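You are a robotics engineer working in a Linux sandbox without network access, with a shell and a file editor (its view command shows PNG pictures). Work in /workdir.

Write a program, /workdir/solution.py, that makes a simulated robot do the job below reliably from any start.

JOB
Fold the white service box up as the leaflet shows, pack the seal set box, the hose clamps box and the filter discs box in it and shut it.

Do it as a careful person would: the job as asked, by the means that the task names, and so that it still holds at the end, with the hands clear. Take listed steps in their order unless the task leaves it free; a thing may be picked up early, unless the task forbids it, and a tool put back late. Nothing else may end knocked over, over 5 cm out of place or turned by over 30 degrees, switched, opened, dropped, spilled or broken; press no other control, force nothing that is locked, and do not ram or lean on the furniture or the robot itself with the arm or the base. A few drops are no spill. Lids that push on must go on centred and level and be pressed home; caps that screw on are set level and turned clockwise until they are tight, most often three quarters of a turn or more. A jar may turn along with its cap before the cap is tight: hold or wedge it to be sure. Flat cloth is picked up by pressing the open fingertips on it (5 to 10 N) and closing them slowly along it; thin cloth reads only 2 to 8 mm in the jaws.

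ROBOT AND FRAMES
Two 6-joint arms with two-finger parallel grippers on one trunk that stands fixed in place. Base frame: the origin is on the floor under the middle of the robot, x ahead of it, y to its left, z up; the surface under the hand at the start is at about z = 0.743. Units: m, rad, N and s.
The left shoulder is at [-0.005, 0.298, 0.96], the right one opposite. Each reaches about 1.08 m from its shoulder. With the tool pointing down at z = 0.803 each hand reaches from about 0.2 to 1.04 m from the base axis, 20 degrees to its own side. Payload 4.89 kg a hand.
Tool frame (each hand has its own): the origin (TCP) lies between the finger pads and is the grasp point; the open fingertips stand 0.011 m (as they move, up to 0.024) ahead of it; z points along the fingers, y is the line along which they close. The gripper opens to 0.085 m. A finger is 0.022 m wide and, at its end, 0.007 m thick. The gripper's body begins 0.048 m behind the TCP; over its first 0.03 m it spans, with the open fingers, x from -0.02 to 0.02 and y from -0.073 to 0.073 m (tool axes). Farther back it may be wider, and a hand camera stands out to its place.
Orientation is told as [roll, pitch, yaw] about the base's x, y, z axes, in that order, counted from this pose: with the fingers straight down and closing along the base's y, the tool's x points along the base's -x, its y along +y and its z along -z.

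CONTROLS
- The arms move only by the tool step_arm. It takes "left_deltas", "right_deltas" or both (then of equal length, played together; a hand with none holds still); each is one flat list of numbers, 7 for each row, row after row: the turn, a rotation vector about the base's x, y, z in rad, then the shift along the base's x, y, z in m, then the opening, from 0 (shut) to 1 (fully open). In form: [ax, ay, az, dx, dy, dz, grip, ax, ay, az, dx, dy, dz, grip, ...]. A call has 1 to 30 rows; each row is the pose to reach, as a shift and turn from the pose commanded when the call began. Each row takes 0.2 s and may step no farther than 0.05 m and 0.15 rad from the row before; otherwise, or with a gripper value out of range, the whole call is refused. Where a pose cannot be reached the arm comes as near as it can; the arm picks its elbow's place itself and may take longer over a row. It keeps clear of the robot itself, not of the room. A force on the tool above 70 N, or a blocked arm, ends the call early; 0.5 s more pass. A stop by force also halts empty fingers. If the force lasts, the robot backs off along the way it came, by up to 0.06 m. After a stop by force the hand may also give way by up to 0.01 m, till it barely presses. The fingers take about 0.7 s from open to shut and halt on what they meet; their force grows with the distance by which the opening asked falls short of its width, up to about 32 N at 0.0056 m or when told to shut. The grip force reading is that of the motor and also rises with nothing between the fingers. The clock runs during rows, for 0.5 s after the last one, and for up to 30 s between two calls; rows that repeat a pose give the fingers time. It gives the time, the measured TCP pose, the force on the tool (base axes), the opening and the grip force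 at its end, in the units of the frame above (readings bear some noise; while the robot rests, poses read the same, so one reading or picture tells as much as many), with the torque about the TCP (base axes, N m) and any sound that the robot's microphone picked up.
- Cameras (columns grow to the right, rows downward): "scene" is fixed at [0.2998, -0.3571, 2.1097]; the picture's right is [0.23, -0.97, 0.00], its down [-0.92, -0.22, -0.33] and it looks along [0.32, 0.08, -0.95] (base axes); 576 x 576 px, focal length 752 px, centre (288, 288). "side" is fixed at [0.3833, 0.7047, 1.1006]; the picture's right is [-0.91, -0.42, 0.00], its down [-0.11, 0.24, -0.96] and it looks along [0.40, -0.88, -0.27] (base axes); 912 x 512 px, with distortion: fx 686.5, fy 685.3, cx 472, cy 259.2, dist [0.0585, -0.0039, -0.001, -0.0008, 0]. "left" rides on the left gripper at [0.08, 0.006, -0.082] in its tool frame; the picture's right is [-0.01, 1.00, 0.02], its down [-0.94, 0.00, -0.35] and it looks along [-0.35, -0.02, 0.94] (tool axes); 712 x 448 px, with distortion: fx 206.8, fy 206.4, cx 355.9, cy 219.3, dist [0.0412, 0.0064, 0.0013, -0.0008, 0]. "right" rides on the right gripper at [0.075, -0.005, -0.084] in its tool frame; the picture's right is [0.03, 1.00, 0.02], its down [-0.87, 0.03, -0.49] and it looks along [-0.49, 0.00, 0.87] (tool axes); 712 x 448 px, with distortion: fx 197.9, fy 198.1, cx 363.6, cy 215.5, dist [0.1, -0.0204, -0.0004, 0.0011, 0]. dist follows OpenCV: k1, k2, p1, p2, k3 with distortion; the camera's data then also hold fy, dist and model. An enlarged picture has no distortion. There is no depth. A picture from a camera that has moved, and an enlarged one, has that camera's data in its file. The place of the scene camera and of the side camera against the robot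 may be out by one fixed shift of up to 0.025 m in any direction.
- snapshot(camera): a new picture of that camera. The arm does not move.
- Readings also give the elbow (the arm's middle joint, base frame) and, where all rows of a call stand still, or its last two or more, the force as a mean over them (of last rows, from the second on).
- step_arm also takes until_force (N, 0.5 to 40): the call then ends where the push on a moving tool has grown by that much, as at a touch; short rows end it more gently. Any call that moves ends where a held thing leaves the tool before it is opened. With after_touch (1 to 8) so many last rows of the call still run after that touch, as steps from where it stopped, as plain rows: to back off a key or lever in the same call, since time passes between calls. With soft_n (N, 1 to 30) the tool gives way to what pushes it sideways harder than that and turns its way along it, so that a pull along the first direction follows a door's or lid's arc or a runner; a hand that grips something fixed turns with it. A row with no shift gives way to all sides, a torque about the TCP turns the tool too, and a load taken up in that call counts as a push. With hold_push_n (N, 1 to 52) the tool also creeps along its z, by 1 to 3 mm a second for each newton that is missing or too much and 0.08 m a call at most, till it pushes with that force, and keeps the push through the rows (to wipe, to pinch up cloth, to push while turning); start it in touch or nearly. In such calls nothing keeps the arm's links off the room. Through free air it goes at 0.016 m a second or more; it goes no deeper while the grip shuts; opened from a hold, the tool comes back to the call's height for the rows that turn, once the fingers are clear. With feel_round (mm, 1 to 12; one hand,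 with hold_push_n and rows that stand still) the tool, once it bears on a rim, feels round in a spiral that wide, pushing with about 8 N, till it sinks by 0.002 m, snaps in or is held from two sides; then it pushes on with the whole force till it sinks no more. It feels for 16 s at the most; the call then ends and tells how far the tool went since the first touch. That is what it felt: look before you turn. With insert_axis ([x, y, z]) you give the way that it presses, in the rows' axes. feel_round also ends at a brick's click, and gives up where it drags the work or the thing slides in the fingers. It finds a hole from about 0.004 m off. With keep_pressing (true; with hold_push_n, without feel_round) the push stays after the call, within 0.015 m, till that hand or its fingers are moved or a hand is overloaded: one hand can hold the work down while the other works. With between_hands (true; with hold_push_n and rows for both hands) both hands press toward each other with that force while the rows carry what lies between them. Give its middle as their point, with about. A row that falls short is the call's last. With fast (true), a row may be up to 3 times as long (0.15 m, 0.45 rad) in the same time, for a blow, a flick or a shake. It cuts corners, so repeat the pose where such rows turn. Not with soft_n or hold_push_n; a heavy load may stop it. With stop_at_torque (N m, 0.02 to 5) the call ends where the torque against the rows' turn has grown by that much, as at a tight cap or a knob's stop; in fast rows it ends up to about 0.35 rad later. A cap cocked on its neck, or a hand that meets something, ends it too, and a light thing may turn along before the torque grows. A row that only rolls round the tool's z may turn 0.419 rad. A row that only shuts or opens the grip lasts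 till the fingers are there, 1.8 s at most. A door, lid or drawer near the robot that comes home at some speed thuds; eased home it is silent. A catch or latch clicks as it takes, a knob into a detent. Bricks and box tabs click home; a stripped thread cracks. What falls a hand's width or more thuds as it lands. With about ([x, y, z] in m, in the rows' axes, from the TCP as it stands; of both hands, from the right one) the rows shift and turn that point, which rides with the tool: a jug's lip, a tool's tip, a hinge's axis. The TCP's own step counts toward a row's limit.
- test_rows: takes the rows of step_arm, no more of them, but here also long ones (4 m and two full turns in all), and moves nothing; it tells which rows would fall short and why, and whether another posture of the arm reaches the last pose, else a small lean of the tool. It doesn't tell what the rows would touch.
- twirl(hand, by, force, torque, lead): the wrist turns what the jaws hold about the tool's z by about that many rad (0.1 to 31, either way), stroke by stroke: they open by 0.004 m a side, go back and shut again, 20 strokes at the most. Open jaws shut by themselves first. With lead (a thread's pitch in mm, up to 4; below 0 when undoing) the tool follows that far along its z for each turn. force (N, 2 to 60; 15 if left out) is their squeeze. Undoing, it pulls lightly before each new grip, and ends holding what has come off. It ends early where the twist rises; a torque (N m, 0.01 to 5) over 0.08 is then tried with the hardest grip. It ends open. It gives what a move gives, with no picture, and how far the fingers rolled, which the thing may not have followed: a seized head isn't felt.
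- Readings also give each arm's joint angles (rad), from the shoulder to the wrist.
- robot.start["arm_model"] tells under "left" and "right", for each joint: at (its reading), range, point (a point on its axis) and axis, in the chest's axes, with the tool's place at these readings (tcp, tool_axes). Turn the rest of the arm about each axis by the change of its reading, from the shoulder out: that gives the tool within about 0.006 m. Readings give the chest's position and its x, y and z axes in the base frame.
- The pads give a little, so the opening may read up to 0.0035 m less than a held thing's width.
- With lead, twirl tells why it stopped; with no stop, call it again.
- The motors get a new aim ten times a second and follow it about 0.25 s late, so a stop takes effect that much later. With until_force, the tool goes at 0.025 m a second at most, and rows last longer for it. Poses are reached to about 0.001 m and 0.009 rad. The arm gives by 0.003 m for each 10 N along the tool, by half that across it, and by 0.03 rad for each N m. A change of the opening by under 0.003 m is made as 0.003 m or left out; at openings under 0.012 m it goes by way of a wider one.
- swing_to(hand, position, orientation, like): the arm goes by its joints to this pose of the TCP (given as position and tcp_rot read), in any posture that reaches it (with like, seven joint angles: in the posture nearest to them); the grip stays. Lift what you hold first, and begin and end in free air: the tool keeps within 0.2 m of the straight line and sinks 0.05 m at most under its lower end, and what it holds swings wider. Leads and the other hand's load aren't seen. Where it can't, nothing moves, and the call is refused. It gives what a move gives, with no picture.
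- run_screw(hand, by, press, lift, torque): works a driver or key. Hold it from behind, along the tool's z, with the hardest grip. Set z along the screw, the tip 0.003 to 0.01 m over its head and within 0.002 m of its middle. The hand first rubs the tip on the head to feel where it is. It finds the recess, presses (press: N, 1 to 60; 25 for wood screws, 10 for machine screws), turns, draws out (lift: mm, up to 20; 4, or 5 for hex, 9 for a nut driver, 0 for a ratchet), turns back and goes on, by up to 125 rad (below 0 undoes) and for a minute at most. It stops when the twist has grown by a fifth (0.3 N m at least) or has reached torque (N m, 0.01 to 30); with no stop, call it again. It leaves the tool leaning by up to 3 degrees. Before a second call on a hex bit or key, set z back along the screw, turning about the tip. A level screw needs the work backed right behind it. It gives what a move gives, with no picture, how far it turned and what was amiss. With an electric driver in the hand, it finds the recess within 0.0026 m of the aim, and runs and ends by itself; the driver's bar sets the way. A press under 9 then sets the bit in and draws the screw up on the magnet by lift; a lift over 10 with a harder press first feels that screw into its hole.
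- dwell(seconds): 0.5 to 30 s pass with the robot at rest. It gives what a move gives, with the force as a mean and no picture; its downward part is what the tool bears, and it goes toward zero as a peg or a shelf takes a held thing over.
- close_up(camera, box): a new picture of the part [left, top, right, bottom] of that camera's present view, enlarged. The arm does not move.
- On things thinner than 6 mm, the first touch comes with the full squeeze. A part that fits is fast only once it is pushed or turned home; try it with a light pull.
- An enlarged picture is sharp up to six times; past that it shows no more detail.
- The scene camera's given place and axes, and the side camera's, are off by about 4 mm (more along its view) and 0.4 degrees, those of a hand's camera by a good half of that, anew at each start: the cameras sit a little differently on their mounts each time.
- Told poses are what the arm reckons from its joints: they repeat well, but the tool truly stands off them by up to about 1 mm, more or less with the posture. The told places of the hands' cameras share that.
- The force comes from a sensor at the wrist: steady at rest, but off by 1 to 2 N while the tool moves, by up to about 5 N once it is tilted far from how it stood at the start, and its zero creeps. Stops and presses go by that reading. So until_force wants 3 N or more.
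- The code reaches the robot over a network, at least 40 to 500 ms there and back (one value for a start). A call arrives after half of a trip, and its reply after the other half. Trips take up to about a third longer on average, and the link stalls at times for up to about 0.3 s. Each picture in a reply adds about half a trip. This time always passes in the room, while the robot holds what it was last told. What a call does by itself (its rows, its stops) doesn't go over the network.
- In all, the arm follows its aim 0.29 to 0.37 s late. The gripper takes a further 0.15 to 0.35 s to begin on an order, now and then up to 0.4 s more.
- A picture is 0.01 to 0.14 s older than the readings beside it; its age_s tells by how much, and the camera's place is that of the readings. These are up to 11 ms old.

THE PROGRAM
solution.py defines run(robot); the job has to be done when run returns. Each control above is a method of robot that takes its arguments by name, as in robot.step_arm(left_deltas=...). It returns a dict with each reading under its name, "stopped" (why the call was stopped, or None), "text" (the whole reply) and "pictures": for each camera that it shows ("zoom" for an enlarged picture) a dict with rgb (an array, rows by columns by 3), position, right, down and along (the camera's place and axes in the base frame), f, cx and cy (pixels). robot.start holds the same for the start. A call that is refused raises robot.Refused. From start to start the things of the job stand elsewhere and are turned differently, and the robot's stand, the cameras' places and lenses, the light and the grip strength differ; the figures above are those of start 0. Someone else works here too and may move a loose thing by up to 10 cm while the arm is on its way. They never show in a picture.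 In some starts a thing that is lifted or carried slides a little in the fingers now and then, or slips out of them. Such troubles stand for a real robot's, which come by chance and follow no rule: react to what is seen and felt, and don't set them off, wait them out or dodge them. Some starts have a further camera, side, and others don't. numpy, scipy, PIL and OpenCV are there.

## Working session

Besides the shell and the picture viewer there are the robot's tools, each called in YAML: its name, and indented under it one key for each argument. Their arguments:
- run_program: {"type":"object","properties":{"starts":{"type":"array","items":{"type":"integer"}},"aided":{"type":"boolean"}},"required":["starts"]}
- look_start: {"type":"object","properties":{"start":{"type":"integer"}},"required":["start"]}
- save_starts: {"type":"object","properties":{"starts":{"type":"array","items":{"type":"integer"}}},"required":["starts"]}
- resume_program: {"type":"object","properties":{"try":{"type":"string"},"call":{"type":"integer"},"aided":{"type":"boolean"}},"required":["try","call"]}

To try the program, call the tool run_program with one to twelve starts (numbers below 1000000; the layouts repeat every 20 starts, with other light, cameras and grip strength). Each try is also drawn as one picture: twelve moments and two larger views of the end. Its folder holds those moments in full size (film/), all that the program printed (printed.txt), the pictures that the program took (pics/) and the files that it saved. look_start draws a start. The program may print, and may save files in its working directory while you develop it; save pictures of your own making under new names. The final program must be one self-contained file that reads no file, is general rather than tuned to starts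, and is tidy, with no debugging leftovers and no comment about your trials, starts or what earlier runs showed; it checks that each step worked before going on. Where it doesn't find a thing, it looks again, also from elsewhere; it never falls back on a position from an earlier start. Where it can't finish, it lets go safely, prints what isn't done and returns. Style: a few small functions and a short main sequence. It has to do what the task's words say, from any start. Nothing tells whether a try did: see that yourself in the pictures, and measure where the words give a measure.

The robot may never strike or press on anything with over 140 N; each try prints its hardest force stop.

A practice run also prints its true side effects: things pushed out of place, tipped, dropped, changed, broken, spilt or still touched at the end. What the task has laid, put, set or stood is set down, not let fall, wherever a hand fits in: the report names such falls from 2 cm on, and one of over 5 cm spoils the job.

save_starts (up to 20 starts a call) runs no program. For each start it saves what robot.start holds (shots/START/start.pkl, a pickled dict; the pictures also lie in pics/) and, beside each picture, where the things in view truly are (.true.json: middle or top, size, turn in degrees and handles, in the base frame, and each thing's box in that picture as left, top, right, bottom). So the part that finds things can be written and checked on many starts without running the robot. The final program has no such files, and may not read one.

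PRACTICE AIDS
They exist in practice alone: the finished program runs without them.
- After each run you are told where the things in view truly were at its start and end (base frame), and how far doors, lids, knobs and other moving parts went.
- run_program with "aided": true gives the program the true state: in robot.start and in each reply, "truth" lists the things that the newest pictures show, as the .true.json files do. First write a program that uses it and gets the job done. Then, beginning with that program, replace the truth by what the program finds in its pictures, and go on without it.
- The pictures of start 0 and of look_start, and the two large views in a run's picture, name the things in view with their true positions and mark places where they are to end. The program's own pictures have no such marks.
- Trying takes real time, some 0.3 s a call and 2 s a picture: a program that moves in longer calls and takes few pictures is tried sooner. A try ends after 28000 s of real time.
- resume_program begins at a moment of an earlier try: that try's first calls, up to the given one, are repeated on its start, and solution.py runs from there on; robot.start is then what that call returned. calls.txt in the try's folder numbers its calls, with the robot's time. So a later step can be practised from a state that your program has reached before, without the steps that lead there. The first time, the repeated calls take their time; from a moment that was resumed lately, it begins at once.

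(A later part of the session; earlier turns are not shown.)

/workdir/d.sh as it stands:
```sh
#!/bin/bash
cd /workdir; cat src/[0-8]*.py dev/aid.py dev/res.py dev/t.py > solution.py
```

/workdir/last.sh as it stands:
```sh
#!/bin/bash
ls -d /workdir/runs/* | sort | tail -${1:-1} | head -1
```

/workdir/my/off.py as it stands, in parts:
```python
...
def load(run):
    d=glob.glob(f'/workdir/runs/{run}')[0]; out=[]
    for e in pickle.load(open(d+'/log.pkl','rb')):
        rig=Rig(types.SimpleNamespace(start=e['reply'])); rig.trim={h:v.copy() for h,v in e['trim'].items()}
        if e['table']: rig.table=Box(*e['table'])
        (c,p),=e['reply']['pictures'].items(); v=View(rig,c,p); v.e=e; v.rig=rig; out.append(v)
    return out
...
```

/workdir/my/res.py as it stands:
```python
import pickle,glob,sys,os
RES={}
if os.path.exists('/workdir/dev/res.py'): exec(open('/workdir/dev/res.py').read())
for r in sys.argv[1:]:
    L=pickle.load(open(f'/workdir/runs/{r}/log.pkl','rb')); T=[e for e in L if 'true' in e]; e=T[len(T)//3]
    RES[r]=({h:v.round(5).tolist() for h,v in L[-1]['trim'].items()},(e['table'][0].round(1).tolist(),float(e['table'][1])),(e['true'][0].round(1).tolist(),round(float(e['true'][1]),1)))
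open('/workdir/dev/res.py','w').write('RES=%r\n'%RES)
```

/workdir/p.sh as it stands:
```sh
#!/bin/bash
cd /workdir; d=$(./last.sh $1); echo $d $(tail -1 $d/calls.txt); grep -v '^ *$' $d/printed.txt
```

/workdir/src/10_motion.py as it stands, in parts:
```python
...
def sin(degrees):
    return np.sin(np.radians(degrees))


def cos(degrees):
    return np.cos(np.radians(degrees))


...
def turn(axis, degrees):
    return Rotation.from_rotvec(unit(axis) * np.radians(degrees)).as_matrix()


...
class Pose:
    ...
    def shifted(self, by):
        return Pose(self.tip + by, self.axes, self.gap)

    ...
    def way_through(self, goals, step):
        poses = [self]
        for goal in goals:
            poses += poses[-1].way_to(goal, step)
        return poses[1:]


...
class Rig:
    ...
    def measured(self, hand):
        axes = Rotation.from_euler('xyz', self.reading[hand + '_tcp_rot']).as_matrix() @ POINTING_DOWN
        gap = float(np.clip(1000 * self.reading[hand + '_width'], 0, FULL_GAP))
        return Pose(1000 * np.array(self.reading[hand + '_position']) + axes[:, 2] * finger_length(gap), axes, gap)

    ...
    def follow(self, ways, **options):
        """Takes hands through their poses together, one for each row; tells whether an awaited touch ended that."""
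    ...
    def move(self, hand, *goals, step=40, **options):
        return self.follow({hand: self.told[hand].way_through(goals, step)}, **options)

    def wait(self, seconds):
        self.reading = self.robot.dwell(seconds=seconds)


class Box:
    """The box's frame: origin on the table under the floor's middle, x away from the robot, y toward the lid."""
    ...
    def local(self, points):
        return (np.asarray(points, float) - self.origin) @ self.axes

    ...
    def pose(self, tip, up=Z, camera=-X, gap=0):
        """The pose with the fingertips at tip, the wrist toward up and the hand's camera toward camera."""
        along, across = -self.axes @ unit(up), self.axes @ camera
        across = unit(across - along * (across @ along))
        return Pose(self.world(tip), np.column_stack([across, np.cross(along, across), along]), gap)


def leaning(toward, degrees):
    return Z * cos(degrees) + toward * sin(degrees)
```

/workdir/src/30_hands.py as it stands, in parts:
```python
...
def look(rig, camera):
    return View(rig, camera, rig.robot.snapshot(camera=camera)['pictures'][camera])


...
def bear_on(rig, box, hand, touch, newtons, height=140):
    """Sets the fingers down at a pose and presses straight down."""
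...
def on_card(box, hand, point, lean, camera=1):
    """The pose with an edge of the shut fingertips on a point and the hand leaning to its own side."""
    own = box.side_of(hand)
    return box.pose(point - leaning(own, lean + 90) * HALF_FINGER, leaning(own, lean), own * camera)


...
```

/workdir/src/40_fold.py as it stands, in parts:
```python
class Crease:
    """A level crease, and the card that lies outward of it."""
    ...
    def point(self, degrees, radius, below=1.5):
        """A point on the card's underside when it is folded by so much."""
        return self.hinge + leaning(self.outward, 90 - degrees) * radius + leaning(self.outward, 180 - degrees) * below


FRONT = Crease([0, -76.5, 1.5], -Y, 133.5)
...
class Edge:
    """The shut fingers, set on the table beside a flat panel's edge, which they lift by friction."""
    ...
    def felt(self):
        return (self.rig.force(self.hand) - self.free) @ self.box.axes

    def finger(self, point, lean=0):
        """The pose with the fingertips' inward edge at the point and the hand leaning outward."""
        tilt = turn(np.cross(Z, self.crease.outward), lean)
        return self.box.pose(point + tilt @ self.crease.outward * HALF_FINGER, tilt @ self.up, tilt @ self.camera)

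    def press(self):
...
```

```bash
cd /workdir; cat > my/est.py <<'E'
import pickle,sys
L=pickle.load(open(f'/workdir/runs/{sys.argv[1]}/log.pkl','rb'))
for e in L:
    if e['n']==int(sys.argv[2]): print('Box(%r,%.3f,%r)'%(e['est'][0].round(2).tolist(),e['est'][1],{k:round(float(v)) for k,v in e['est'][2].items()}))
E
B=$(python3 my/est.py 070_start41 36); cat > dev/t.py <<E
def trial(rig):
    box=$B
    rig.told['left']=on_card(box,'left',[-22,35,3],35).shifted(-Z*7)
    cr=Crease([91.5,-15,1.5],X,64.5)
    e=Edge(rig,box,'right',cr,leaning(-Y,20),-X); look(rig,'right'); look(rig,'left')
    ang=lambda:'%.1f(%.1f,%.1f)'%(TRUTH['B right side']['now'],*e.felt()[[0,2]])
    print('depth',e.depth,e.felt(),box.local(rig.measured('right').tip))
    for bite,rows in ((2.6,9),(2.6,2),(5,9),(5,2),(1,2),(7,2)):
        e.bite=bite
        rig.move('right',e.finger(cr.point(0,cr.length+6,e.depth)),e.finger(cr.point(0,cr.length-bite,e.depth)),step=1.5)
        out=[ang(),box.local(rig.measured('right').tip)]
        rig.move('right',*map(e.arc,np.linspace(0,10,rows+1)[1:])); out.append(ang()); out.append(box.local(rig.measured('right').tip))
        for t in (.5,1,2): rig.wait(t); out.append(ang())
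        print(bite,rows,*out)
        rig.move('right',e.finger(cr.point(10,cr.length+8)),step=8)
E
./d.sh
```

```text
(no output)
```

resume_program:
  try: "070_start41"
  call: 36
  aided: true

```text
start 41: the program ran to its end; ended at 167 s after 41 calls; force stops 0; side effects: kit pack is still touched; picture: runs/071_start41/film.png
truly, at the start (base frame, m): white service box middle [0.452, -0.092, 0.741], turned -25.0 degrees; seal set box middle [0.629, -0.43, 0.748], turned -105.0 degrees; white service box inside top [0.453, -0.091, 0.742], turned -25.0 degrees; hose clamps box middle [0.481, -0.509, 0.748], turned -125.0 degrees; filter discs box middle [0.547, -0.635, 0.749], turned 88.0 degrees; white service box right back ear middle [0.608, -0.052, 0.741], turned to 0.0 degrees (shut 90.0, open 0.0); white service box back wall middle [0.498, 0.007, 0.741], turned to -0.0 degrees (shut 90.0, open 0.0); white service box right side middle [0.564, -0.145, 0.741], turned to -0.0 degrees (shut 90.0, open 0.0); white service box right lid wing middle [0.645, 0.056, 0.741], turned to 0.0 degrees (shut 90.0, open 0.0); white service box lid middle [0.543, 0.101, 0.741], turned to -0.0 degrees (shut 90.0, open 0.0); white service box left back ear middle [0.384, 0.053, 0.741], turned to 0.0 degrees (shut 90.0, open 0.0); white service box right front ear middle [0.52, -0.238, 0.741], turned to -0.0 degrees (shut 90.0, open 0.0); white service box front wall middle [0.405, -0.191, 0.741], turned to -0.0 degrees (shut 90.0, open 0.0); leaflet middle [0.818, 0.126, 0.872], turned -88.0 degrees; white service box left side middle [0.34, -0.039, 0.741], turned to -0.0 degrees (shut 90.0, open 0.0); white service box left lid wing middle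 [0.443, 0.151, 0.741], turned to 0.0 degrees (shut 90.0, open 0.0)
truly, at the end (base frame, m): white service box middle [0.46, -0.076, 0.741], turned -7.0 degrees; seal set box middle [0.629, -0.43, 0.748], turned -105.0 degrees; white service box inside top [0.46, -0.074, 0.742], turned -7.0 degrees; hose clamps box middle [0.481, -0.509, 0.748], turned -125.0 degrees; filter discs box middle [0.547, -0.635, 0.749], turned 88.0 degrees; white service box right side middle [0.583, -0.091, 0.741], turned to 0.0 degrees (shut 90.0, open 0.0); white service box back wall middle [0.473, 0.032, 0.741], turned to 0.0 degrees (shut 90.0, open 0.0); white service box right front ear middle [0.571, -0.193, 0.741], turned to -0.0 degrees (shut 90.0, open 0.0); white service box left side middle [0.337, -0.061, 0.741], turned to 0.0 degrees (shut 90.0, open 0.0); white service box left back ear middle [0.349, 0.041, 0.741], turned to 0.0 degrees (shut 90.0, open 0.0); white service box right back ear middle [0.595, 0.011, 0.741], turned to 0.0 degrees (shut 90.0, open 0.0); white service box front wall middle [0.447, -0.185, 0.741], turned to 0.0 degrees (shut 90.0, open 0.0); white service box lid middle [0.485, 0.136, 0.741], turned to -0.0 degrees (shut 90.0, open 0.0); white service box left front ear middle [0.325, -0.163, 0.741], turned to 0.0 degrees (shut 90.0, open 0.0); white service box wall top middle [0.443, -0.22, 0.741], turned to -0.0 degrees (shut 90.0, open 0.0); white service box left lid wing middle [0.375, 0.152, 0.741], turned to 0.0 degrees (shut 90.0, open 0.0)
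truly, parts that move: white service box right back ear turns from 90 (shut) to 0 (open) degrees: 0 at the start, 0 to 0 on the way, 0 at the end; white service box back wall turns from 90 (shut) to 0 (open) degrees: -0 at the start, -0 to -0 on the way, 0 at the end; white service box right side turns from 90 (shut) to 0 (open) degrees: -0 at the start, -0 to 9.6 on the way, 0 at the end; white service box right lid wing turns from 90 (shut) to 0 (open) degrees: 0 at the start, 0 to 0 on the way, 0 at the end; white service box lid turns from 90 (shut) to 0 (open) degrees: -0 at the start, -0 to -0 on the way, -0 at the end; white service box left back ear turns from 90 (shut) to 0 (open) degrees: 0 at the start, 0 to 0 on the way, 0 at the end; white service box right front ear turns from 90 (shut) to 0 (open) degrees: -0 at the start, -0 to -0 on the way, -0 at the end; white service box front wall turns from 90 (shut) to 0 (open) degrees: -0 at the start, -0 to -0 on the way, 0 at the end
```

```bash
cd /workdir; ./p.sh | grep -v '^ *$' | cut -c1-250
```

```text
/workdir/runs/071_start41 77 166.4 s snapshot
depth 2.3666666666666663 [-0.3 -0.4  6.4] [173.4 -14.2   0.7]
2.6 9 -0.0(7.9,1.7) [167.7 -14.7   0.6] 8.4(10.2,-0.9) [166.6 -15.   10.5] 8.4(10.1,-1.0) 8.4(9.7,-0.9) 8.4(9.4,-0.9)
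2.6 2 -0.0(6.6,1.9) [167.3 -14.9   0.6] 0.8(0.4,-0.3) [162.9 -14.8  10. ] 0.8(0.6,-0.3) 0.8(0.6,-0.3) 0.8(0.6,-0.3)
5 9 0.8(12.1,0.7) [167.3 -14.7   0.8] 9.6(12.0,-0.8) [165.6 -15.   10.7] 9.6(11.7,-0.7) 9.6(11.3,-0.6) 9.6(10.9,-0.6)
5 2 0.0(10.5,1.5) [166.3 -14.6   0.9] 8.5(10.9,-0.8) [165.3 -14.8  10.3] 8.6(10.6,-0.8) 8.6(10.3,-0.8) 8.6(9.9,-0.7)
1 2 0.1(1.6,2.7) [167.3 -14.3   0.6] 1.2(0.5,0.1) [165.1 -14.5  10.3] 1.2(0.4,0.0) 1.2(0.4,0.0) 1.2(0.4,0.0)
7 2 0.9(13.6,0.8) [165.4 -15.2   1. ] 9.1(13.5,-0.1) [164.1 -15.6  10. ] 9.2(13.4,-0.0) 9.2(13.1,0.0) 9.2(12.8,0.1)
[41] END t=166 FL [-5.6  2.3 33.6] FR [ 0.1 -0.4  0.3] B=([0.46, -0.076, 0.741], -7.0, 0)
```

```bash
cd /workdir; B=$(python3 my/est.py 070_start41 36); cat > dev/t.py <<E
def trial(rig):
    box0=$B
    rig.told['left']=on_card(box0,'left',[-22,35,3],35).shifted(-Z*7)
    bear_on(rig,box0,'left',on_card(box0,'left',[0,30,3],25),32,20)
    cr=FRONT; rng=np.random.default_rng(0)
    e=Edge(rig,box0,'right',cr,Z,-Y); look(rig,'right')
    print('depth',e.depth,e.felt(),box0.local(rig.measured('right').tip))
    V={'base':{},'soft':dict(bite=1.3),'hard':dict(bite=4.5),'deep':dict(depth=3),'gap30':dict(gap=30),'gap4':dict(gap=4),'yaw25':dict(yaw=25),'in4':dict(lean=-4),'back':dict(yaw=90)}
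    out={k:[] for k in V}
    for k in range(9):
      for name,v in V.items():
        box=Box(box0.origin+rng.normal(0,[.2,.2,.1]),box0.heading+rng.normal(0,.1))
        bite,depth,gap,yaw,lean=v.get('bite',2.8),e.depth+v.get('depth',0),v.get('gap',0),v.get('yaw',0),v.get('lean',0)
        off=11*cos(yaw)+5*sin(yaw)
        at=lambda a,r,d:box.pose(cr.point(a,r,d)-Y*off,leaning(-Y,lean),turn(Z,-yaw)@-Y,gap)
        L=cr.length
        try:
            p=rig.told['right'].way_through([at(0,L+8,-12),at(0,L-15,-12),at(0,L-15,-1),at(0,L-15,-1),at(0,L-15,-8),at(0,L+6,-8),at(0,L+6,depth),at(0,L+6,depth)],12)
            p+=p[-1].way_through([at(0,L-bite,depth)],1.5)
            rig.follow({'right':p}); f=-e.felt()[1]; a0=TRUTH['B front wall']['now']
            rig.move('right',*[at(a,L-bite-a/15,depth) for a in np.linspace(1,15,8)])
            a=TRUTH['B front wall']['now']; out[name].append('%s%.0f/%.0f'%('' if a0<.25 else '*',f,a))
            rig.move('right',at(15,L+8,depth),step=12)
        except Failed as t:
            out[name].append('STOP'); bear_on(rig,box0,'left',on_card(box0,'left',[0,30,3],25),32,0)
    for n in out: print(n,*out[n])
E
./d.sh
```

```text
(no output)
```

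resume_program:
  try: "070_start41"
  call: 36
  aided: true

```text
start 41: the program ran to its end; ended at 760 s after 253 calls; force stops 0; side effects: kit pack is still touched; picture: runs/072_start41/film.png
truly, at the start (base frame, m): white service box middle [0.452, -0.092, 0.741], turned -25.0 degrees; seal set box middle [0.629, -0.43, 0.748], turned -105.0 degrees; white service box inside top [0.453, -0.091, 0.742], turned -25.0 degrees; hose clamps box middle [0.481, -0.509, 0.748], turned -125.0 degrees; filter discs box middle [0.547, -0.635, 0.749], turned 88.0 degrees; white service box right back ear middle [0.608, -0.052, 0.741], turned to 0.0 degrees (shut 90.0, open 0.0); white service box back wall middle [0.498, 0.007, 0.741], turned to -0.0 degrees (shut 90.0, open 0.0); white service box right side middle [0.564, -0.145, 0.741], turned to -0.0 degrees (shut 90.0, open 0.0); white service box right lid wing middle [0.645, 0.056, 0.741], turned to 0.0 degrees (shut 90.0, open 0.0); white service box lid middle [0.543, 0.101, 0.741], turned to -0.0 degrees (shut 90.0, open 0.0); white service box left back ear middle [0.384, 0.053, 0.741], turned to 0.0 degrees (shut 90.0, open 0.0); white service box right front ear middle [0.52, -0.238, 0.741], turned to -0.0 degrees (shut 90.0, open 0.0); white service box front wall middle [0.405, -0.191, 0.741], turned to -0.0 degrees (shut 90.0, open 0.0); leaflet middle [0.818, 0.126, 0.872], turned -88.0 degrees; white service box left side middle [0.34, -0.039, 0.741], turned to -0.0 degrees (shut 90.0, open 0.0); white service box left lid wing middle [0.443, 0.151, 0.741], turned to 0.0 degrees (shut 90.0, open 0.0)
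truly, at the end (base frame, m): white service box middle [0.464, -0.069, 0.741], turned -6.0 degrees; seal set box middle [0.629, -0.43, 0.748], turned -105.0 degrees; white service box inside top [0.464, -0.067, 0.742], turned -6.0 degrees; hose clamps box middle [0.481, -0.509, 0.748], turned -125.0 degrees; filter discs box middle [0.547, -0.635, 0.749], turned 88.0 degrees; white service box inner wall middle [0.446, -0.249, 0.741], turned to -0.0 degrees (shut 90.0, open 0.0); white service box back wall middle [0.475, 0.04, 0.741], turned to 0.0 degrees (shut 90.0, open 0.0); white service box wall top middle [0.449, -0.214, 0.741], turned to -0.0 degrees (shut 90.0, open 0.0); white service box left side middle [0.34, -0.057, 0.741], turned to 0.0 degrees (shut 90.0, open 0.0); white service box front wall middle [0.453, -0.178, 0.741], turned to 0.3 degrees (shut 90.0, open 0.0); white service box right side middle [0.587, -0.082, 0.741], turned to -0.0 degrees (shut 90.0, open 0.0); white service box left back ear middle [0.351, 0.045, 0.741], turned to 0.0 degrees (shut 90.0, open 0.0); white service box right back ear middle [0.597, 0.021, 0.741], turned to 0.0 degrees (shut 90.0, open 0.0); white service box left front ear middle [0.33, -0.159, 0.741], turned to -0.0 degrees (shut 90.0, open 0.0); white service box right front ear middle [0.577, -0.184, 0.741], turned to -0.0 degrees (shut 90.0, open 0.0); white service box lid middle [0.485, 0.143, 0.741], turned to -0.0 degrees (shut 90.0, open 0.0)
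truly, parts that move: white service box right back ear turns from 90 (shut) to 0 (open) degrees: 0 at the start, 0 to 0 on the way, 0 at the end; white service box back wall turns from 90 (shut) to 0 (open) degrees: -0 at the start, -0 to -0 on the way, 0 at the end; white service box right side turns from 90 (shut) to 0 (open) degrees: -0 at the start, -0 to -0 on the way, -0 at the end; white service box right lid wing turns from 90 (shut) to 0 (open) degrees: 0 at the start, 0 to 0 on the way, 0 at the end; white service box lid turns from 90 (shut) to 0 (open) degrees: -0 at the start, -0 to -0 on the way, -0 at the end; white service box left back ear turns from 90 (shut) to 0 (open) degrees: 0 at the start, 0 to 0 on the way, 0 at the end; white service box right front ear turns from 90 (shut) to 0 (open) degrees: -0 at the start, -0 to -0 on the way, -0 at the end; white service box front wall turns from 90 (shut) to 0 (open) degrees: -0 at the start, -0 to 6.2 on the way, 0.3 at the end
```

```bash
cd /workdir; ./p.sh | grep -v '^ *$' | cut -c1-250 | tail -14
```

```text
/workdir/runs/072_start41 289 760.4 s snapshot
depth 3.0 [-1.8 -1.1 10.5] [   0.7 -226.2   -0.6]
   ! 25 stopped in row 2 (right hand): the held thing left the tool; the commanded pose is now the measured one
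base 12/5 2/0 1/0 2/0 1/0 1/0 *1/0 *1/0 *1/0
soft 6/0 2/0 1/0 1/0 1/0 1/0 *1/0 *1/0 *1/0
hard 14/4 3/1 1/0 2/0 2/0 1/0 *2/0 *0/0 *1/0
deep 9/6 *5/0 4/0 4/0 3/0 *3/0 *2/0 *2/0 *1/0
gap30 11/6 3/0 1/0 1/0 1/0 *1/0 *1/0 *1/0 *1/0
gap4 11/1 3/0 1/0 1/0 1/0 *1/0 *1/0 *1/0 *0/0
yaw25 3/1 2/0 1/0 1/0 1/0 *1/0 *1/0 *0/0 *0/0
in4 3/0 1/0 2/0 1/0 1/0 *1/0 *1/0 *1/0 *1/0
back 2/0 2/0 1/0 1/0 2/0 *1/0 *1/0 *1/0 *1/0
[253] END t=760 FL [1.  0.4 1.8] FR [ 0.6 -0.1  0.3] B=([0.464, -0.069, 0.741], -6.0, 0)
```

```bash
cd /workdir; B=$(python3 my/est.py 070_start41 36); cat > dev/t.py <<E
def trial(rig):
    box0=$B
    rig.told['left']=on_card(box0,'left',[-22,35,3],35).shifted(-Z*7)
    H=on_card(box0,'left',[0,30,3],25); bear_on(rig,box0,'left',H,48,20)
    cr=FRONT; rng=np.random.default_rng(0)
    e=Edge(rig,box0,'right',cr,Z,-Y); look(rig,'right')
    V={'base':{},'soft':dict(f=4.5),'deep':dict(depth=3,f=11),'gap30':dict(gap=30),'gap30soft':dict(gap=30,f=4.5),'yaw25':dict(yaw=25),'in4':dict(lean=-4),'back':dict(yaw=90)}
    out={k:[] for k in V}; bites={k:1 for k in V}
    tot=lambda:sum(TRUTH['B '+n]['now']*w for n,w in(('front wall',1),('wall top',.5),('inner wall',.46)))
    for k in range(9):
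      for name,v in V.items():
        box=Box(box0.origin+rng.normal(0,[3,.2,.1]),box0.heading+rng.normal(0,.1))
        bite,depth,gap,yaw,lean=bites[name]-.5,e.depth+v.get('depth',0),v.get('gap',0),v.get('yaw',0),v.get('lean',0)
        off=11*cos(yaw)+5*sin(yaw)
        at=lambda a,r,d:box.pose(cr.point(a,r,d)-Y*off,leaning(-Y,lean),turn(Z,-yaw)@-Y,gap)
        L=cr.length
        try:
            p=rig.told['right'].way_through([at(0,L+8,-12),at(0,L-15,-12),at(0,L-15,-1),at(0,L-15,-1),at(0,L-15,-8),at(0,L+6,-8),at(0,L+6,depth),at(0,L+6,depth)],12)
            p+=p[-1].way_through([at(0,L-bite,depth)],1.5)
            rig.follow({'right':p})
            for _ in range(4):
                m=v.get('f',8)-e.felt()@(-Y-.3*Z)
                if m<1.2: break
                bite+=min(2,m/3); rig.move('right',at(0,L-bite,depth))
            f=-e.felt()[1]; a0=tot(); bites[name]=min(bite,7)
            rig.move('right',*[at(a,L-bite-a/15,depth) for a in np.linspace(1,13,8)])
            out[name].append('%s%.0f/%.1f'%('' if a0<.25 else '*',f,tot()))
            rig.move('right',at(13,L+8,depth),step=12)
        except Failed as t:
            out[name].append('STOP'); bear_on(rig,box0,'left',H,48,0)
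    for n in out: print(n,round(bites[n],1),*out[n])
E
./d.sh
```

```text
(no output)
```

resume_program:
  try: "070_start41"
  call: 36
  aided: true

```text
start 41: the program ran to its end; ended at 766 s after 294 calls; force stops 1, the hardest at 70 N; side effects: kit pack is still touched; picture: runs/073_start41/film.png
truly, at the start (base frame, m): white service box middle [0.452, -0.092, 0.741], turned -25.0 degrees; seal set box middle [0.629, -0.43, 0.748], turned -105.0 degrees; white service box inside top [0.453, -0.091, 0.742], turned -25.0 degrees; hose clamps box middle [0.481, -0.509, 0.748], turned -125.0 degrees; filter discs box middle [0.547, -0.635, 0.749], turned 88.0 degrees; white service box right back ear middle [0.608, -0.052, 0.741], turned to 0.0 degrees (shut 90.0, open 0.0); white service box back wall middle [0.498, 0.007, 0.741], turned to -0.0 degrees (shut 90.0, open 0.0); white service box right side middle [0.564, -0.145, 0.741], turned to -0.0 degrees (shut 90.0, open 0.0); white service box right lid wing middle [0.645, 0.056, 0.741], turned to 0.0 degrees (shut 90.0, open 0.0); white service box lid middle [0.543, 0.101, 0.741], turned to -0.0 degrees (shut 90.0, open 0.0); white service box left back ear middle [0.384, 0.053, 0.741], turned to 0.0 degrees (shut 90.0, open 0.0); white service box right front ear middle [0.52, -0.238, 0.741], turned to -0.0 degrees (shut 90.0, open 0.0); white service box front wall middle [0.405, -0.191, 0.741], turned to -0.0 degrees (shut 90.0, open 0.0); leaflet middle [0.818, 0.126, 0.872], turned -88.0 degrees; white service box left side middle [0.34, -0.039, 0.741], turned to -0.0 degrees (shut 90.0, open 0.0); white service box left lid wing middle [0.443, 0.151, 0.741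], turned to 0.0 degrees (shut 90.0, open 0.0)
truly, at the end (base frame, m): white service box middle [0.464, -0.072, 0.741], turned -6.0 degrees; seal set box middle [0.629, -0.43, 0.748], turned -105.0 degrees; white service box inside top [0.464, -0.071, 0.742], turned -6.0 degrees; hose clamps box middle [0.481, -0.509, 0.748], turned -125.0 degrees; filter discs box middle [0.547, -0.635, 0.749], turned 88.0 degrees; white service box inner wall middle [0.444, -0.252, 0.741], turned to 0.3 degrees (shut 90.0, open 0.0); white service box back wall middle [0.476, 0.036, 0.741], turned to 0.0 degrees (shut 90.0, open 0.0); white service box wall top middle [0.448, -0.217, 0.741], turned to 0.2 degrees (shut 90.0, open 0.0); white service box front wall middle [0.452, -0.181, 0.741], turned to 0.0 degrees (shut 90.0, open 0.0); white service box left side middle [0.341, -0.059, 0.741], turned to 0.0 degrees (shut 90.0, open 0.0); white service box right side middle [0.588, -0.086, 0.741], turned to 0.0 degrees (shut 90.0, open 0.0); white service box left back ear middle [0.352, 0.043, 0.741], turned to 0.1 degrees (shut 90.0, open 0.0); white service box right back ear middle [0.599, 0.016, 0.741], turned to 0.0 degrees (shut 90.0, open 0.0); white service box left front ear middle [0.33, -0.161, 0.741], turned to -0.0 degrees (shut 90.0, open 0.0); white service box right front ear middle [0.576, -0.188, 0.741], turned to -0.0 degrees (shut 90.0, open 0.0); white service box lid middle [0.488, 0.14, 0.741], turned to -0.0 degrees (shut 90.0, open 0.0)
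truly, parts that move: white service box right back ear turns from 90 (shut) to 0 (open) degrees: 0 at the start, 0 to 0 on the way, 0 at the end; white service box back wall turns from 90 (shut) to 0 (open) degrees: -0 at the start, -0 to -0 on the way, 0 at the end; white service box right side turns from 90 (shut) to 0 (open) degrees: -0 at the start, -0 to -0 on the way, 0 at the end; white service box right lid wing turns from 90 (shut) to 0 (open) degrees: 0 at the start, 0 to 0 on the way, 0 at the end; white service box lid turns from 90 (shut) to 0 (open) degrees: -0 at the start, -0 to -0 on the way, -0 at the end; white service box left back ear turns from 90 (shut) to 0 (open) degrees: 0 at the start, 0 to 0.1 on the way, 0.1 at the end; white service box right front ear turns from 90 (shut) to 0 (open) degrees: -0 at the start, -0 to -0 on the way, -0 at the end; white service box front wall turns from 90 (shut) to 0 (open) degrees: -0 at the start, -0 to 7.2 on the way, 0 at the end
```

```bash
cd /workdir; ./p.sh | grep -v '^ *$' | cut -c1-250 | tail -10
```

```text
   ! 114 stopped in row 13 (right hand): the force on the tool passed its limit at 70 N (the readings are from after the stop); the commanded pose is now the measured one
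base 4.8 8/11.8 10/12.0 9/12.0 12/11.9 8/0.4 8/12.1 8/11.8 8/12.1 10/11.9
soft 3.9 7/0.4 7/12.2 5/12.0 5/0.5 7/12.3 6/0.5 4/0.5 4/1.0 8/12.1
deep 5.2 16/10.6 14/10.7 17/11.0 STOP 14/10.8 14/11.1 *13/10.8 *16/11.1 13/10.7
gap30 4.6 8/11.8 8/12.1 11/11.6 9/11.9 10/12.1 8/12.2 8/12.2 9/11.8 9/12.2
gap30soft 3.0 7/12.2 6/12.0 8/12.0 6/12.0 8/12.1 6/11.9 6/12.1 7/12.3 4/11.9
yaw25 5.4 10/0.2 10/0.1 10/0.1 *11/11.8 8/0.1 10/-0.0 10/10.8 10/-0.0 *9/0.0
in4 4.8 13/0.1 8/0.1 10/-0.0 9/0.1 9/11.1 9/-0.0 12/-0.0 11/-0.0 9/0.1
back 4.5 10/11.7 9/12.2 9/11.8 11/11.9 9/11.8 8/11.9 10/12.0 9/12.0 7/12.1
[294] END t=766 FL [ 1.3  3.7 46.5] FR [0.3 0.1 0. ] B=([0.464, -0.072, 0.741], -6.0, 0)
```

```bash
cd /workdir; cp dev/t.py keep/t_073.py; B=$(python3 my/est.py 070_start41 36); cat > dev/t.py <<E
def trial(rig):
    box0=$B
    rig.told['left']=on_card(box0,'left',[-22,35,3],35).shifted(-Z*7)
    H=on_card(box0,'left',[-22,-15,3],35); bear_on(rig,box0,'left',H,48,20)
    cr=Crease([91.5,-15,1.5],X,64.5); rng=np.random.default_rng(0); L=cr.length
    e=Edge(rig,box0,'right',cr,leaning(-Y,20),-X); look(rig,'right'); look(rig,'left')
    V={'base':{},'g24':dict(gap=24),'g8':dict(gap=8),'up0':dict(lean=0),'up24':dict(lean=0,gap=24),'up10':dict(lean=0,gap=10),'back':dict(back=1),'g24hard':dict(gap=24,f=9)}
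    out={k:[] for k in V}; bites={k:0 for k in V}; D={}
    tot=lambda:TRUTH['B right side']['now']
    for k in range(10):
      for name,v in V.items():
        box=Box(box0.origin+rng.normal(0,[.2,2,.1]),box0.heading+rng.normal(0,.1))
        bite,gap,lean=bites[name]-.5,v.get('gap',0),v.get('lean',20)
        if v.get('back'): at=lambda a,r,d:box.pose(cr.point(a,r,d)+X*5+leaning(Y,90-lean)*11,leaning(-Y,lean),-Y,0)
        else: at=lambda a,r,d:box.pose(cr.point(a,r,d)+X*11+leaning(Y,90-lean)*gap/2*(lean>0),leaning(-Y,lean),-X,gap)
        try:
            if name not in D:
                rig.move('right',at(0,L+8,-14),at(0,L+8,-14),at(0,L+8,-14),at(0,L+8,-14)); rig.move('right',at(0,L+8,4),step=3); D[name]=4-(e.felt()[2]-3)/3
            depth=D[name]
            p=rig.told['right'].way_through([at(0,L+8,-14),at(0,L-15,-14),at(0,L-15,-14),at(0,L-15,-14),at(0,L-15,depth-3),at(0,L-15,depth-3),at(0,L-15,-8),at(0,L+7,-8),at(0,L+7,depth),at(0,L+7,depth)],12)
            p+=p[-1].way_through([at(0,L-bite,depth)],1.5)
            rig.follow({'right':p})
            for _ in range(4):
                m=v.get('f',6.5)-e.felt()@(X-.3*Z)
                if m<1.2: break
                bite+=min(2,m/3); rig.move('right',at(0,L-bite,depth))
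            f=e.felt()[0]; a0=tot(); bites[name]=min(bite,7)
            rig.move('right',*[at(a,L-bite-a/15,depth) for a in np.linspace(1,10,8)])
            out[name].append('%s%.0f/%.1f'%('' if a0<.25 else '*',f,tot()))
            rig.move('right',at(10,L+8,depth),step=12)
        except Failed as t:
            out[name].append('STOP'); bear_on(rig,box0,'left',H,48,0)
    for n in out: print(n,round(bites[n],1),round(D[n],1),*out[n])
E
./d.sh
```

```text
(no output)
```

resume_program:
  try: "070_start41"
  call: 36
  aided: true

```text
start 41: the program ran to its end; ended at 934 s after 361 calls; force stops 0; side effects: kit pack is still touched; picture: runs/074_start41/film.png
truly, at the start (base frame, m): white service box middle [0.452, -0.092, 0.741], turned -25.0 degrees; seal set box middle [0.629, -0.43, 0.748], turned -105.0 degrees; white service box inside top [0.453, -0.091, 0.742], turned -25.0 degrees; hose clamps box middle [0.481, -0.509, 0.748], turned -125.0 degrees; filter discs box middle [0.547, -0.635, 0.749], turned 88.0 degrees; white service box right back ear middle [0.608, -0.052, 0.741], turned to 0.0 degrees (shut 90.0, open 0.0); white service box back wall middle [0.498, 0.007, 0.741], turned to -0.0 degrees (shut 90.0, open 0.0); white service box right side middle [0.564, -0.145, 0.741], turned to -0.0 degrees (shut 90.0, open 0.0); white service box right lid wing middle [0.645, 0.056, 0.741], turned to 0.0 degrees (shut 90.0, open 0.0); white service box lid middle [0.543, 0.101, 0.741], turned to -0.0 degrees (shut 90.0, open 0.0); white service box left back ear middle [0.384, 0.053, 0.741], turned to 0.0 degrees (shut 90.0, open 0.0); white service box right front ear middle [0.52, -0.238, 0.741], turned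 to -0.0 degrees (shut 90.0, open 0.0); white service box front wall middle [0.405, -0.191, 0.741], turned to -0.0 degrees (shut 90.0, open 0.0); leaflet middle [0.818, 0.126, 0.872], turned -88.0 degrees; white service box left side middle [0.34, -0.039, 0.741], turned to -0.0 degrees (shut 90.0, open 0.0); white service box left lid wing middle [0.443, 0.151, 0.741], turned to 0.0 degrees (shut 90.0, open 0.0)
truly, at the end (base frame, m): white service box middle [0.462, -0.076, 0.741], turned -6.0 degrees; seal set box middle [0.629, -0.43, 0.748], turned -105.0 degrees; white service box inside top [0.462, -0.074, 0.742], turned -6.0 degrees; hose clamps box middle [0.481, -0.509, 0.748], turned -125.0 degrees; filter discs box middle [0.547, -0.635, 0.749], turned 88.0 degrees; white service box right side middle [0.586, -0.088, 0.741], turned to 0.2 degrees (shut 90.0, open 0.0); white service box left side middle [0.339, -0.064, 0.741], turned to 0.0 degrees (shut 90.0, open 0.0); white service box front wall middle [0.451, -0.185, 0.741], turned to -0.0 degrees (shut 90.0, open 0.0); white service box right front ear middle [0.575, -0.191, 0.741], turned to 0.1 degrees (shut 90.0, open 0.0); white service box back wall middle [0.473, 0.033, 0.741], turned to 0.0 degrees (shut 90.0, open 0.0); white service box right back ear middle [0.596, 0.014, 0.741], turned to 0.1 degrees (shut 90.0, open 0.0); white service box left front ear middle [0.329, -0.166, 0.741], turned to -0.0 degrees (shut 90.0, open 0.0); white service box wall top middle [0.448, -0.221, 0.741], turned to -0.0 degrees (shut 90.0, open 0.0); white service box left back ear middle [0.349, 0.038, 0.741], turned to 0.0 degrees (shut 90.0, open 0.0); white service box inner wall middle [0.444,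 -0.256, 0.741], turned to 0.0 degrees (shut 90.0, open 0.0); white service box lid middle [0.483, 0.136, 0.741], turned to -0.0 degrees (shut 90.0, open 0.0)
truly, parts that move: white service box right back ear turns from 90 (shut) to 0 (open) degrees: 0 at the start, 0 to 0.1 on the way, 0.1 at the end; white service box back wall turns from 90 (shut) to 0 (open) degrees: -0 at the start, -0 to -0 on the way, 0 at the end; white service box right side turns from 90 (shut) to 0 (open) degrees: -0 at the start, -0 to 8.9 on the way, 0.2 at the end; white service box right lid wing turns from 90 (shut) to 0 (open) degrees: 0 at the start, 0 to 0 on the way, 0 at the end; white service box lid turns from 90 (shut) to 0 (open) degrees: -0 at the start, -0 to -0 on the way, -0 at the end; white service box left back ear turns from 90 (shut) to 0 (open) degrees: 0 at the start, 0 to 0 on the way, 0 at the end; white service box right front ear turns from 90 (shut) to 0 (open) degrees: -0 at the start, -0 to 0.1 on the way, 0.1 at the end; white service box front wall turns from 90 (shut) to 0 (open) degrees: -0 at the start, -0 to -0 on the way, -0 at the end
```

```bash
cd /workdir; ./p.sh | grep -v '^ *$' | cut -c1-250 | tail -11
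```

```text
/workdir/runs/074_start41 397 933.8 s snapshot
base 3.8 3.1 6/7.8 9/7.6 9/7.3 9/7.0 9/7.5 8/7.5 9/7.4 9/7.3 7/6.9 7/7.3
g24 4.2 1.9 6/7.9 6/7.9 9/8.2 10/8.3 7/7.5 7/7.7 6/7.7 7/7.6 6/7.6 6/7.6
g8 4.8 2.1 8/7.8 9/8.0 6/7.7 6/8.0 7/7.4 8/7.7 8/7.4 8/7.4 7/7.6 10/7.8
up0 4.6 3.2 6/8.0 7/8.3 9/8.1 6/0.6 6/8.1 7/8.1 6/7.8 8/7.5 6/8.4 6/7.9
up24 5.1 3.5 6/7.9 9/7.6 6/7.9 8/8.0 9/7.3 9/7.7 9/7.5 6/7.3 6/7.8 10/7.7
up10 4.3 2.9 6/8.3 6/8.2 6/8.0 8/8.2 6/8.0 6/8.4 6/7.9 6/8.1 7/7.9 7/8.6
back 4.1 3.2 7/8.5 7/8.3 7/8.0 8/8.9 8/8.0 8/8.3 9/7.9 6/8.2 9/8.4 6/8.1
g24hard 4.7 2.1 11/8.1 9/8.1 10/7.7 9/7.8 11/8.0 8/7.5 10/7.6 9/7.5 10/7.9 10/7.9
[361] END t=934 FL [-2.   0.8 46. ] FR [ 0.3 -0.2  0.6] B=([0.462, -0.076, 0.741], -6.0, 0)
```

```bash
cd /workdir; cp dev/t.py keep/t_074.py; B=$(python3 my/est.py 070_start41 36); cat > dev/t.py <<E
def trial(rig):
    box=$B
    rig.told['left']=on_card(box,'left',[-22,35,3],35).shifted(-Z*7)
    cr=Crease([91.5,-15,1.5],X,64.5)
    for k in range(5):
        e=Edge(rig,box,'right',cr,leaning(-Y,20),-X)
        if k==0: look(rig,'right'); look(rig,'left')
        ang=lambda:'%.1f(%.1f,%.1f z%.1f)'%(TRUTH['B right side']['now'],*e.felt()[[0,2]],box.local(rig.measured('right').tip)[2]-64.5*sin(TRUTH['B right side']['now']))
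        e.press(); out=[ang()]
        for a in np.linspace(1,24,18).reshape(-1,2):
            rig.move('right',*map(e.arc,a)); out.append(ang())
            if e.felt()[0]<2: break
        print(*out)
        if TRUTH['B right side']['now']>15: break
E
./d.sh
```

```text
(no output)
```

resume_program:
  try: "070_start41"
  call: 36
  aided: true

```text
start 41: the program ran to its end; ended at 165 s after 54 calls; force stops 0; side effects: kit pack is still touched; picture: runs/075_start41/film.png
truly, at the start (base frame, m): white service box middle [0.452, -0.092, 0.741], turned -25.0 degrees; seal set box middle [0.629, -0.43, 0.748], turned -105.0 degrees; white service box inside top [0.453, -0.091, 0.742], turned -25.0 degrees; hose clamps box middle [0.481, -0.509, 0.748], turned -125.0 degrees; filter discs box middle [0.547, -0.635, 0.749], turned 88.0 degrees; white service box right back ear middle [0.608, -0.052, 0.741], turned to 0.0 degrees (shut 90.0, open 0.0); white service box back wall middle [0.498, 0.007, 0.741], turned to -0.0 degrees (shut 90.0, open 0.0); white service box right side middle [0.564, -0.145, 0.741], turned to -0.0 degrees (shut 90.0, open 0.0); white service box right lid wing middle [0.645, 0.056, 0.741], turned to 0.0 degrees (shut 90.0, open 0.0); white service box lid middle [0.543, 0.101, 0.741], turned to -0.0 degrees (shut 90.0, open 0.0); white service box left back ear middle [0.384, 0.053, 0.741], turned to 0.0 degrees (shut 90.0, open 0.0); white service box right front ear middle [0.52, -0.238, 0.741], turned to -0.0 degrees (shut 90.0, open 0.0); white service box front wall middle [0.405, -0.191, 0.741], turned to -0.0 degrees (shut 90.0, open 0.0); leaflet middle [0.818, 0.126, 0.872], turned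 -88.0 degrees; white service box left side middle [0.34, -0.039, 0.741], turned to -0.0 degrees (shut 90.0, open 0.0); white service box left lid wing middle [0.443, 0.151, 0.741], turned to 0.0 degrees (shut 90.0, open 0.0)
truly, at the end (base frame, m): white service box middle [0.461, -0.076, 0.741], turned -6.0 degrees; seal set box middle [0.629, -0.43, 0.748], turned -105.0 degrees; white service box inside top [0.461, -0.075, 0.742], turned -6.0 degrees; hose clamps box middle [0.481, -0.509, 0.748], turned -125.0 degrees; filter discs box middle [0.547, -0.635, 0.749], turned 88.0 degrees; white service box right side middle [0.584, -0.09, 0.741], turned to 0.0 degrees (shut 90.0, open 0.0); white service box back wall middle [0.473, 0.032, 0.741], turned to 0.0 degrees (shut 90.0, open 0.0); white service box right front ear middle [0.573, -0.192, 0.741], turned to -0.0 degrees (shut 90.0, open 0.0); white service box left side middle [0.338, -0.062, 0.741], turned to 0.0 degrees (shut 90.0, open 0.0); white service box left back ear middle [0.349, 0.04, 0.741], turned to 0.0 degrees (shut 90.0, open 0.0); white service box right back ear middle [0.596, 0.012, 0.741], turned to 0.0 degrees (shut 90.0, open 0.0); white service box front wall middle [0.449, -0.185, 0.741], turned to -0.0 degrees (shut 90.0, open 0.0); white service box lid middle [0.485, 0.136, 0.741], turned to -0.0 degrees (shut 90.0, open 0.0); white service box left front ear middle [0.326, -0.164, 0.741], turned to -0.0 degrees (shut 90.0, open 0.0); white service box wall top middle [0.445, -0.221, 0.741], turned to -0.0 degrees (shut 90.0, open 0.0); white service box left lid wing middle [0.375, 0.152, 0.741], turned to 0.0 degrees (shut 90.0, open 0.0)
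truly, parts that move: white service box right back ear turns from 90 (shut) to 0 (open) degrees: 0 at the start, 0 to 0 on the way, 0 at the end; white service box back wall turns from 90 (shut) to 0 (open) degrees: -0 at the start, -0 to -0 on the way, 0 at the end; white service box right side turns from 90 (shut) to 0 (open) degrees: -0 at the start, -0 to 11.3 on the way, 0 at the end; white service box right lid wing turns from 90 (shut) to 0 (open) degrees: 0 at the start, 0 to 0 on the way, 0 at the end; white service box lid turns from 90 (shut) to 0 (open) degrees: -0 at the start, -0 to -0 on the way, -0 at the end; white service box left back ear turns from 90 (shut) to 0 (open) degrees: 0 at the start, 0 to 0 on the way, 0 at the end; white service box right front ear turns from 90 (shut) to 0 (open) degrees: -0 at the start, -0 to -0 on the way, -0 at the end; white service box front wall turns from 90 (shut) to 0 (open) degrees: -0 at the start, -0 to -0 on the way, -0 at the end
```

```bash
cd /workdir; ./p.sh | grep -v '^ *$' | cut -c1-250 | tail -11
```

```text
   push -0.6 2.7 [10.2 -0.8 -0.1]
0.0(10.2,-0.1 z0.8) 1.8(10.6,-0.6 z0.6) 4.2(9.7,-0.9 z0.9) 6.4(9.5,-1.2 z0.7) 9.1(9.5,-1.1 z0.8) 11.3(10.1,-0.8 z1.3) 0.0(0.4,-0.4 z16.0)
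   push -0.9 3.5 [9.5 0.1 1.3]
0.0(9.5,1.3 z0.6) 1.3(9.0,-0.5 z0.8) 4.1(10.1,-0.6 z0.8) 6.2(8.0,-1.2 z0.7) 8.4(9.7,-1.2 z0.7) 11.0(8.6,-0.8 z1.2) 0.0(-0.4,-0.2 z16.0)
   push -1.2 3.5 [8.2 1.  1.4]
0.0(8.2,1.4 z0.7) 1.2(10.5,-0.5 z0.9) 3.6(9.3,-1.2 z0.7) 6.0(10.1,-1.4 z0.9) 8.3(8.4,-1.5 z0.9) 10.7(10.0,-1.0 z1.2) 0.0(0.2,-0.5 z15.8)
   push -1.0 4.0 [10.1  0.8  1.5]
0.0(10.1,1.5 z0.6) 1.2(10.6,-0.5 z0.8) 3.7(10.8,-0.6 z0.8) 6.0(10.4,-0.8 z0.9) 8.7(8.7,-1.1 z0.9) 10.9(9.8,-1.2 z0.8) 0.0(0.4,-0.6 z15.4)
   push -1.4 4.6 [10.4  0.4  0.8]
0.0(10.4,0.8 z0.5) 1.3(10.4,-1.4 z0.7) 3.8(10.5,-1.0 z0.8) 5.7(10.0,-1.4 z0.7) 8.0(10.1,-1.8 z0.9) 0.0(-0.2,-0.8 z12.3)
[54] END t=165 FL [-4.5  1.9 34.2] FR [ 0.7 -0.7  0.3] B=([0.461, -0.076, 0.741], -6.0, 0)
```

```bash
cd /workdir; for d in runs/0{65,70}_*; do echo -n "${d#runs/} "; grep -v '^ *$' $d/printed.txt | grep -B3 -A1 -m1 '\] 30 t=' | sed -E 's/B=.*//; s/t=[0-9]+ FL//; s/FR \[[^]]*\]//; s/((s|e[bf])[LR]|fw|wt|iw)=[0-9-]+ //g; s/^\[[0-9]+\]//; s/ +/ /g' | tr -d '\n' | cut -c1-220; echo; done; grep -n 'Edge\|edge\.' src/*.py | grep -v '20_sight' | cut -c1-60 | wc -l
```

```text
065_start27  push -2.2 2.4 [ 0. 10.3 5.3] first [-0.2 1.8 0.6] bw=12 flap=6 push -2.2 2.4 [ 0.5 10.8 8. ] 30 [0.7 0.2 0.7] bw=14 flap=5 up [ 1.3 -0.6 1.2] bw=84 flap=3

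065_start30  push -1.7 1.5 [-0.2 8.2 3.8] first [-1.6 3.2 1. ] bw=13 flap=6 push -1.7 2.6 [-0.7 9.1 4.1] 30 [-2.5 1.2 -1.2] bw=16 flap=4 up [-2.1 1.1 -0.5] bw=86 flap=3

065_start35  push -1.6 2.7 [-2.7 8.8 4.4] first [-3.6 0.2 31. ] bw=11 flap=6  push -1.6 2.7 [-1.9 10.3 4.7] 30 [-1.6 -0.6 31. ] bw=15 flap=4  up [-1.3 0. 31.3] bw=84 flap=3

065_start36  push -1.3 2.6 [-2. 9.6 4.2] first [-0. 2.8 1.6] bw=12 flap=6  push -1.3 3.4 [-1.9 10.6 4. ] 30 [ 0.1 -0.4 -0.5] bw=15 flap=4 up [ 0.8 -0.5 0.1] bw=85 flap=3

065_start37  push -1.1 2.5 [-2.1 9.8 4.2] first [0.9 3.5 0.8] bw=11 flap=6  push -1.1 3.3 [-1.9 10.5 4.2] 30 [ 0.6 1.2 -1.1] bw=14 flap=5 up [-0.2 0.8 -0.2] bw=84 flap=3

065_start38  push -1.7 2.9 [1.3 8.3 3. ] first [0.2 3.9 0.9] bw=12 flap=6  push -1.7 2.9 [0.9 8.5 2.7] 30 [1. 2. 0.6] bw=15 flap=4 up [1.5 1.5 1. ] bw=85 flap=3

070_start40  push -1.6 3.4 [ 1.5 10.2 1.7] first [0.5 3.2 1. ] bw=10 flap=6 push -1.6 3.4 [2.5 8.7 1.7] 30 [-2.2 -0.7 -1.1] bw=15 flap=4 up [-1.2 -0.2 0.5] bw=84

070_start41 
070_start42  push -1.4 2.8 [-0. 11.3 3.2] first [-0.5 3.3 0.8] bw=10 flap=6  push -1.4 2.8 [1.8 9.6 2.9] 30 [1.1 2.4 1.1] bw=14 flap=4 up [1. 1.4 0.9] bw=84 flap=3

070_start43  push -1.7 2.7 [-1.6 8.7 3.8] first [0. 2.9 0.8] bw=11 flap=6 push -1.7 3.5 [-0.6 11.1 3. ] 30 [ 1.1 1.3 -0.8] bw=12 flap=5 up [0.3 1. 0.1] bw=81 flap=4

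070_start44  push -1.3 2.7 [0.1 9. 1.6] first [0.6 4.4 1.2] bw=13 flap=6  push -1.3 3.9 [-0.2 10.4 1.6] 30 [ 0.3 2.6 -0.2] bw=15 flap=5  up [-0.2 1.6 0.2] bw=86 flap=3

070_start45  push -2.7 3.8 [ 0.2 10.8 3.2] first [0.1 3.3 0.5] bw=11 flap=6 push -2.7 3.8 [-0.2 10.9 3.1] 30 [ 0.4 -0.6 0.4] bw=15 flap=4 up [-1.3 -0.4 0.7] bw=84 flap=3

070_start47  push -1.6 2.8 [0.2 9.4 4.4] first [-0.9 1. -0.4] bw=15 flap=3 push -1.6 2.8 [-0.4 8.9 4.2] 30 [ 1.7 2.9 -1.3] bw=16 flap=4  up [ 1.1 1.3 -0.4] bw=85 flap=3

070_start48 
20
```

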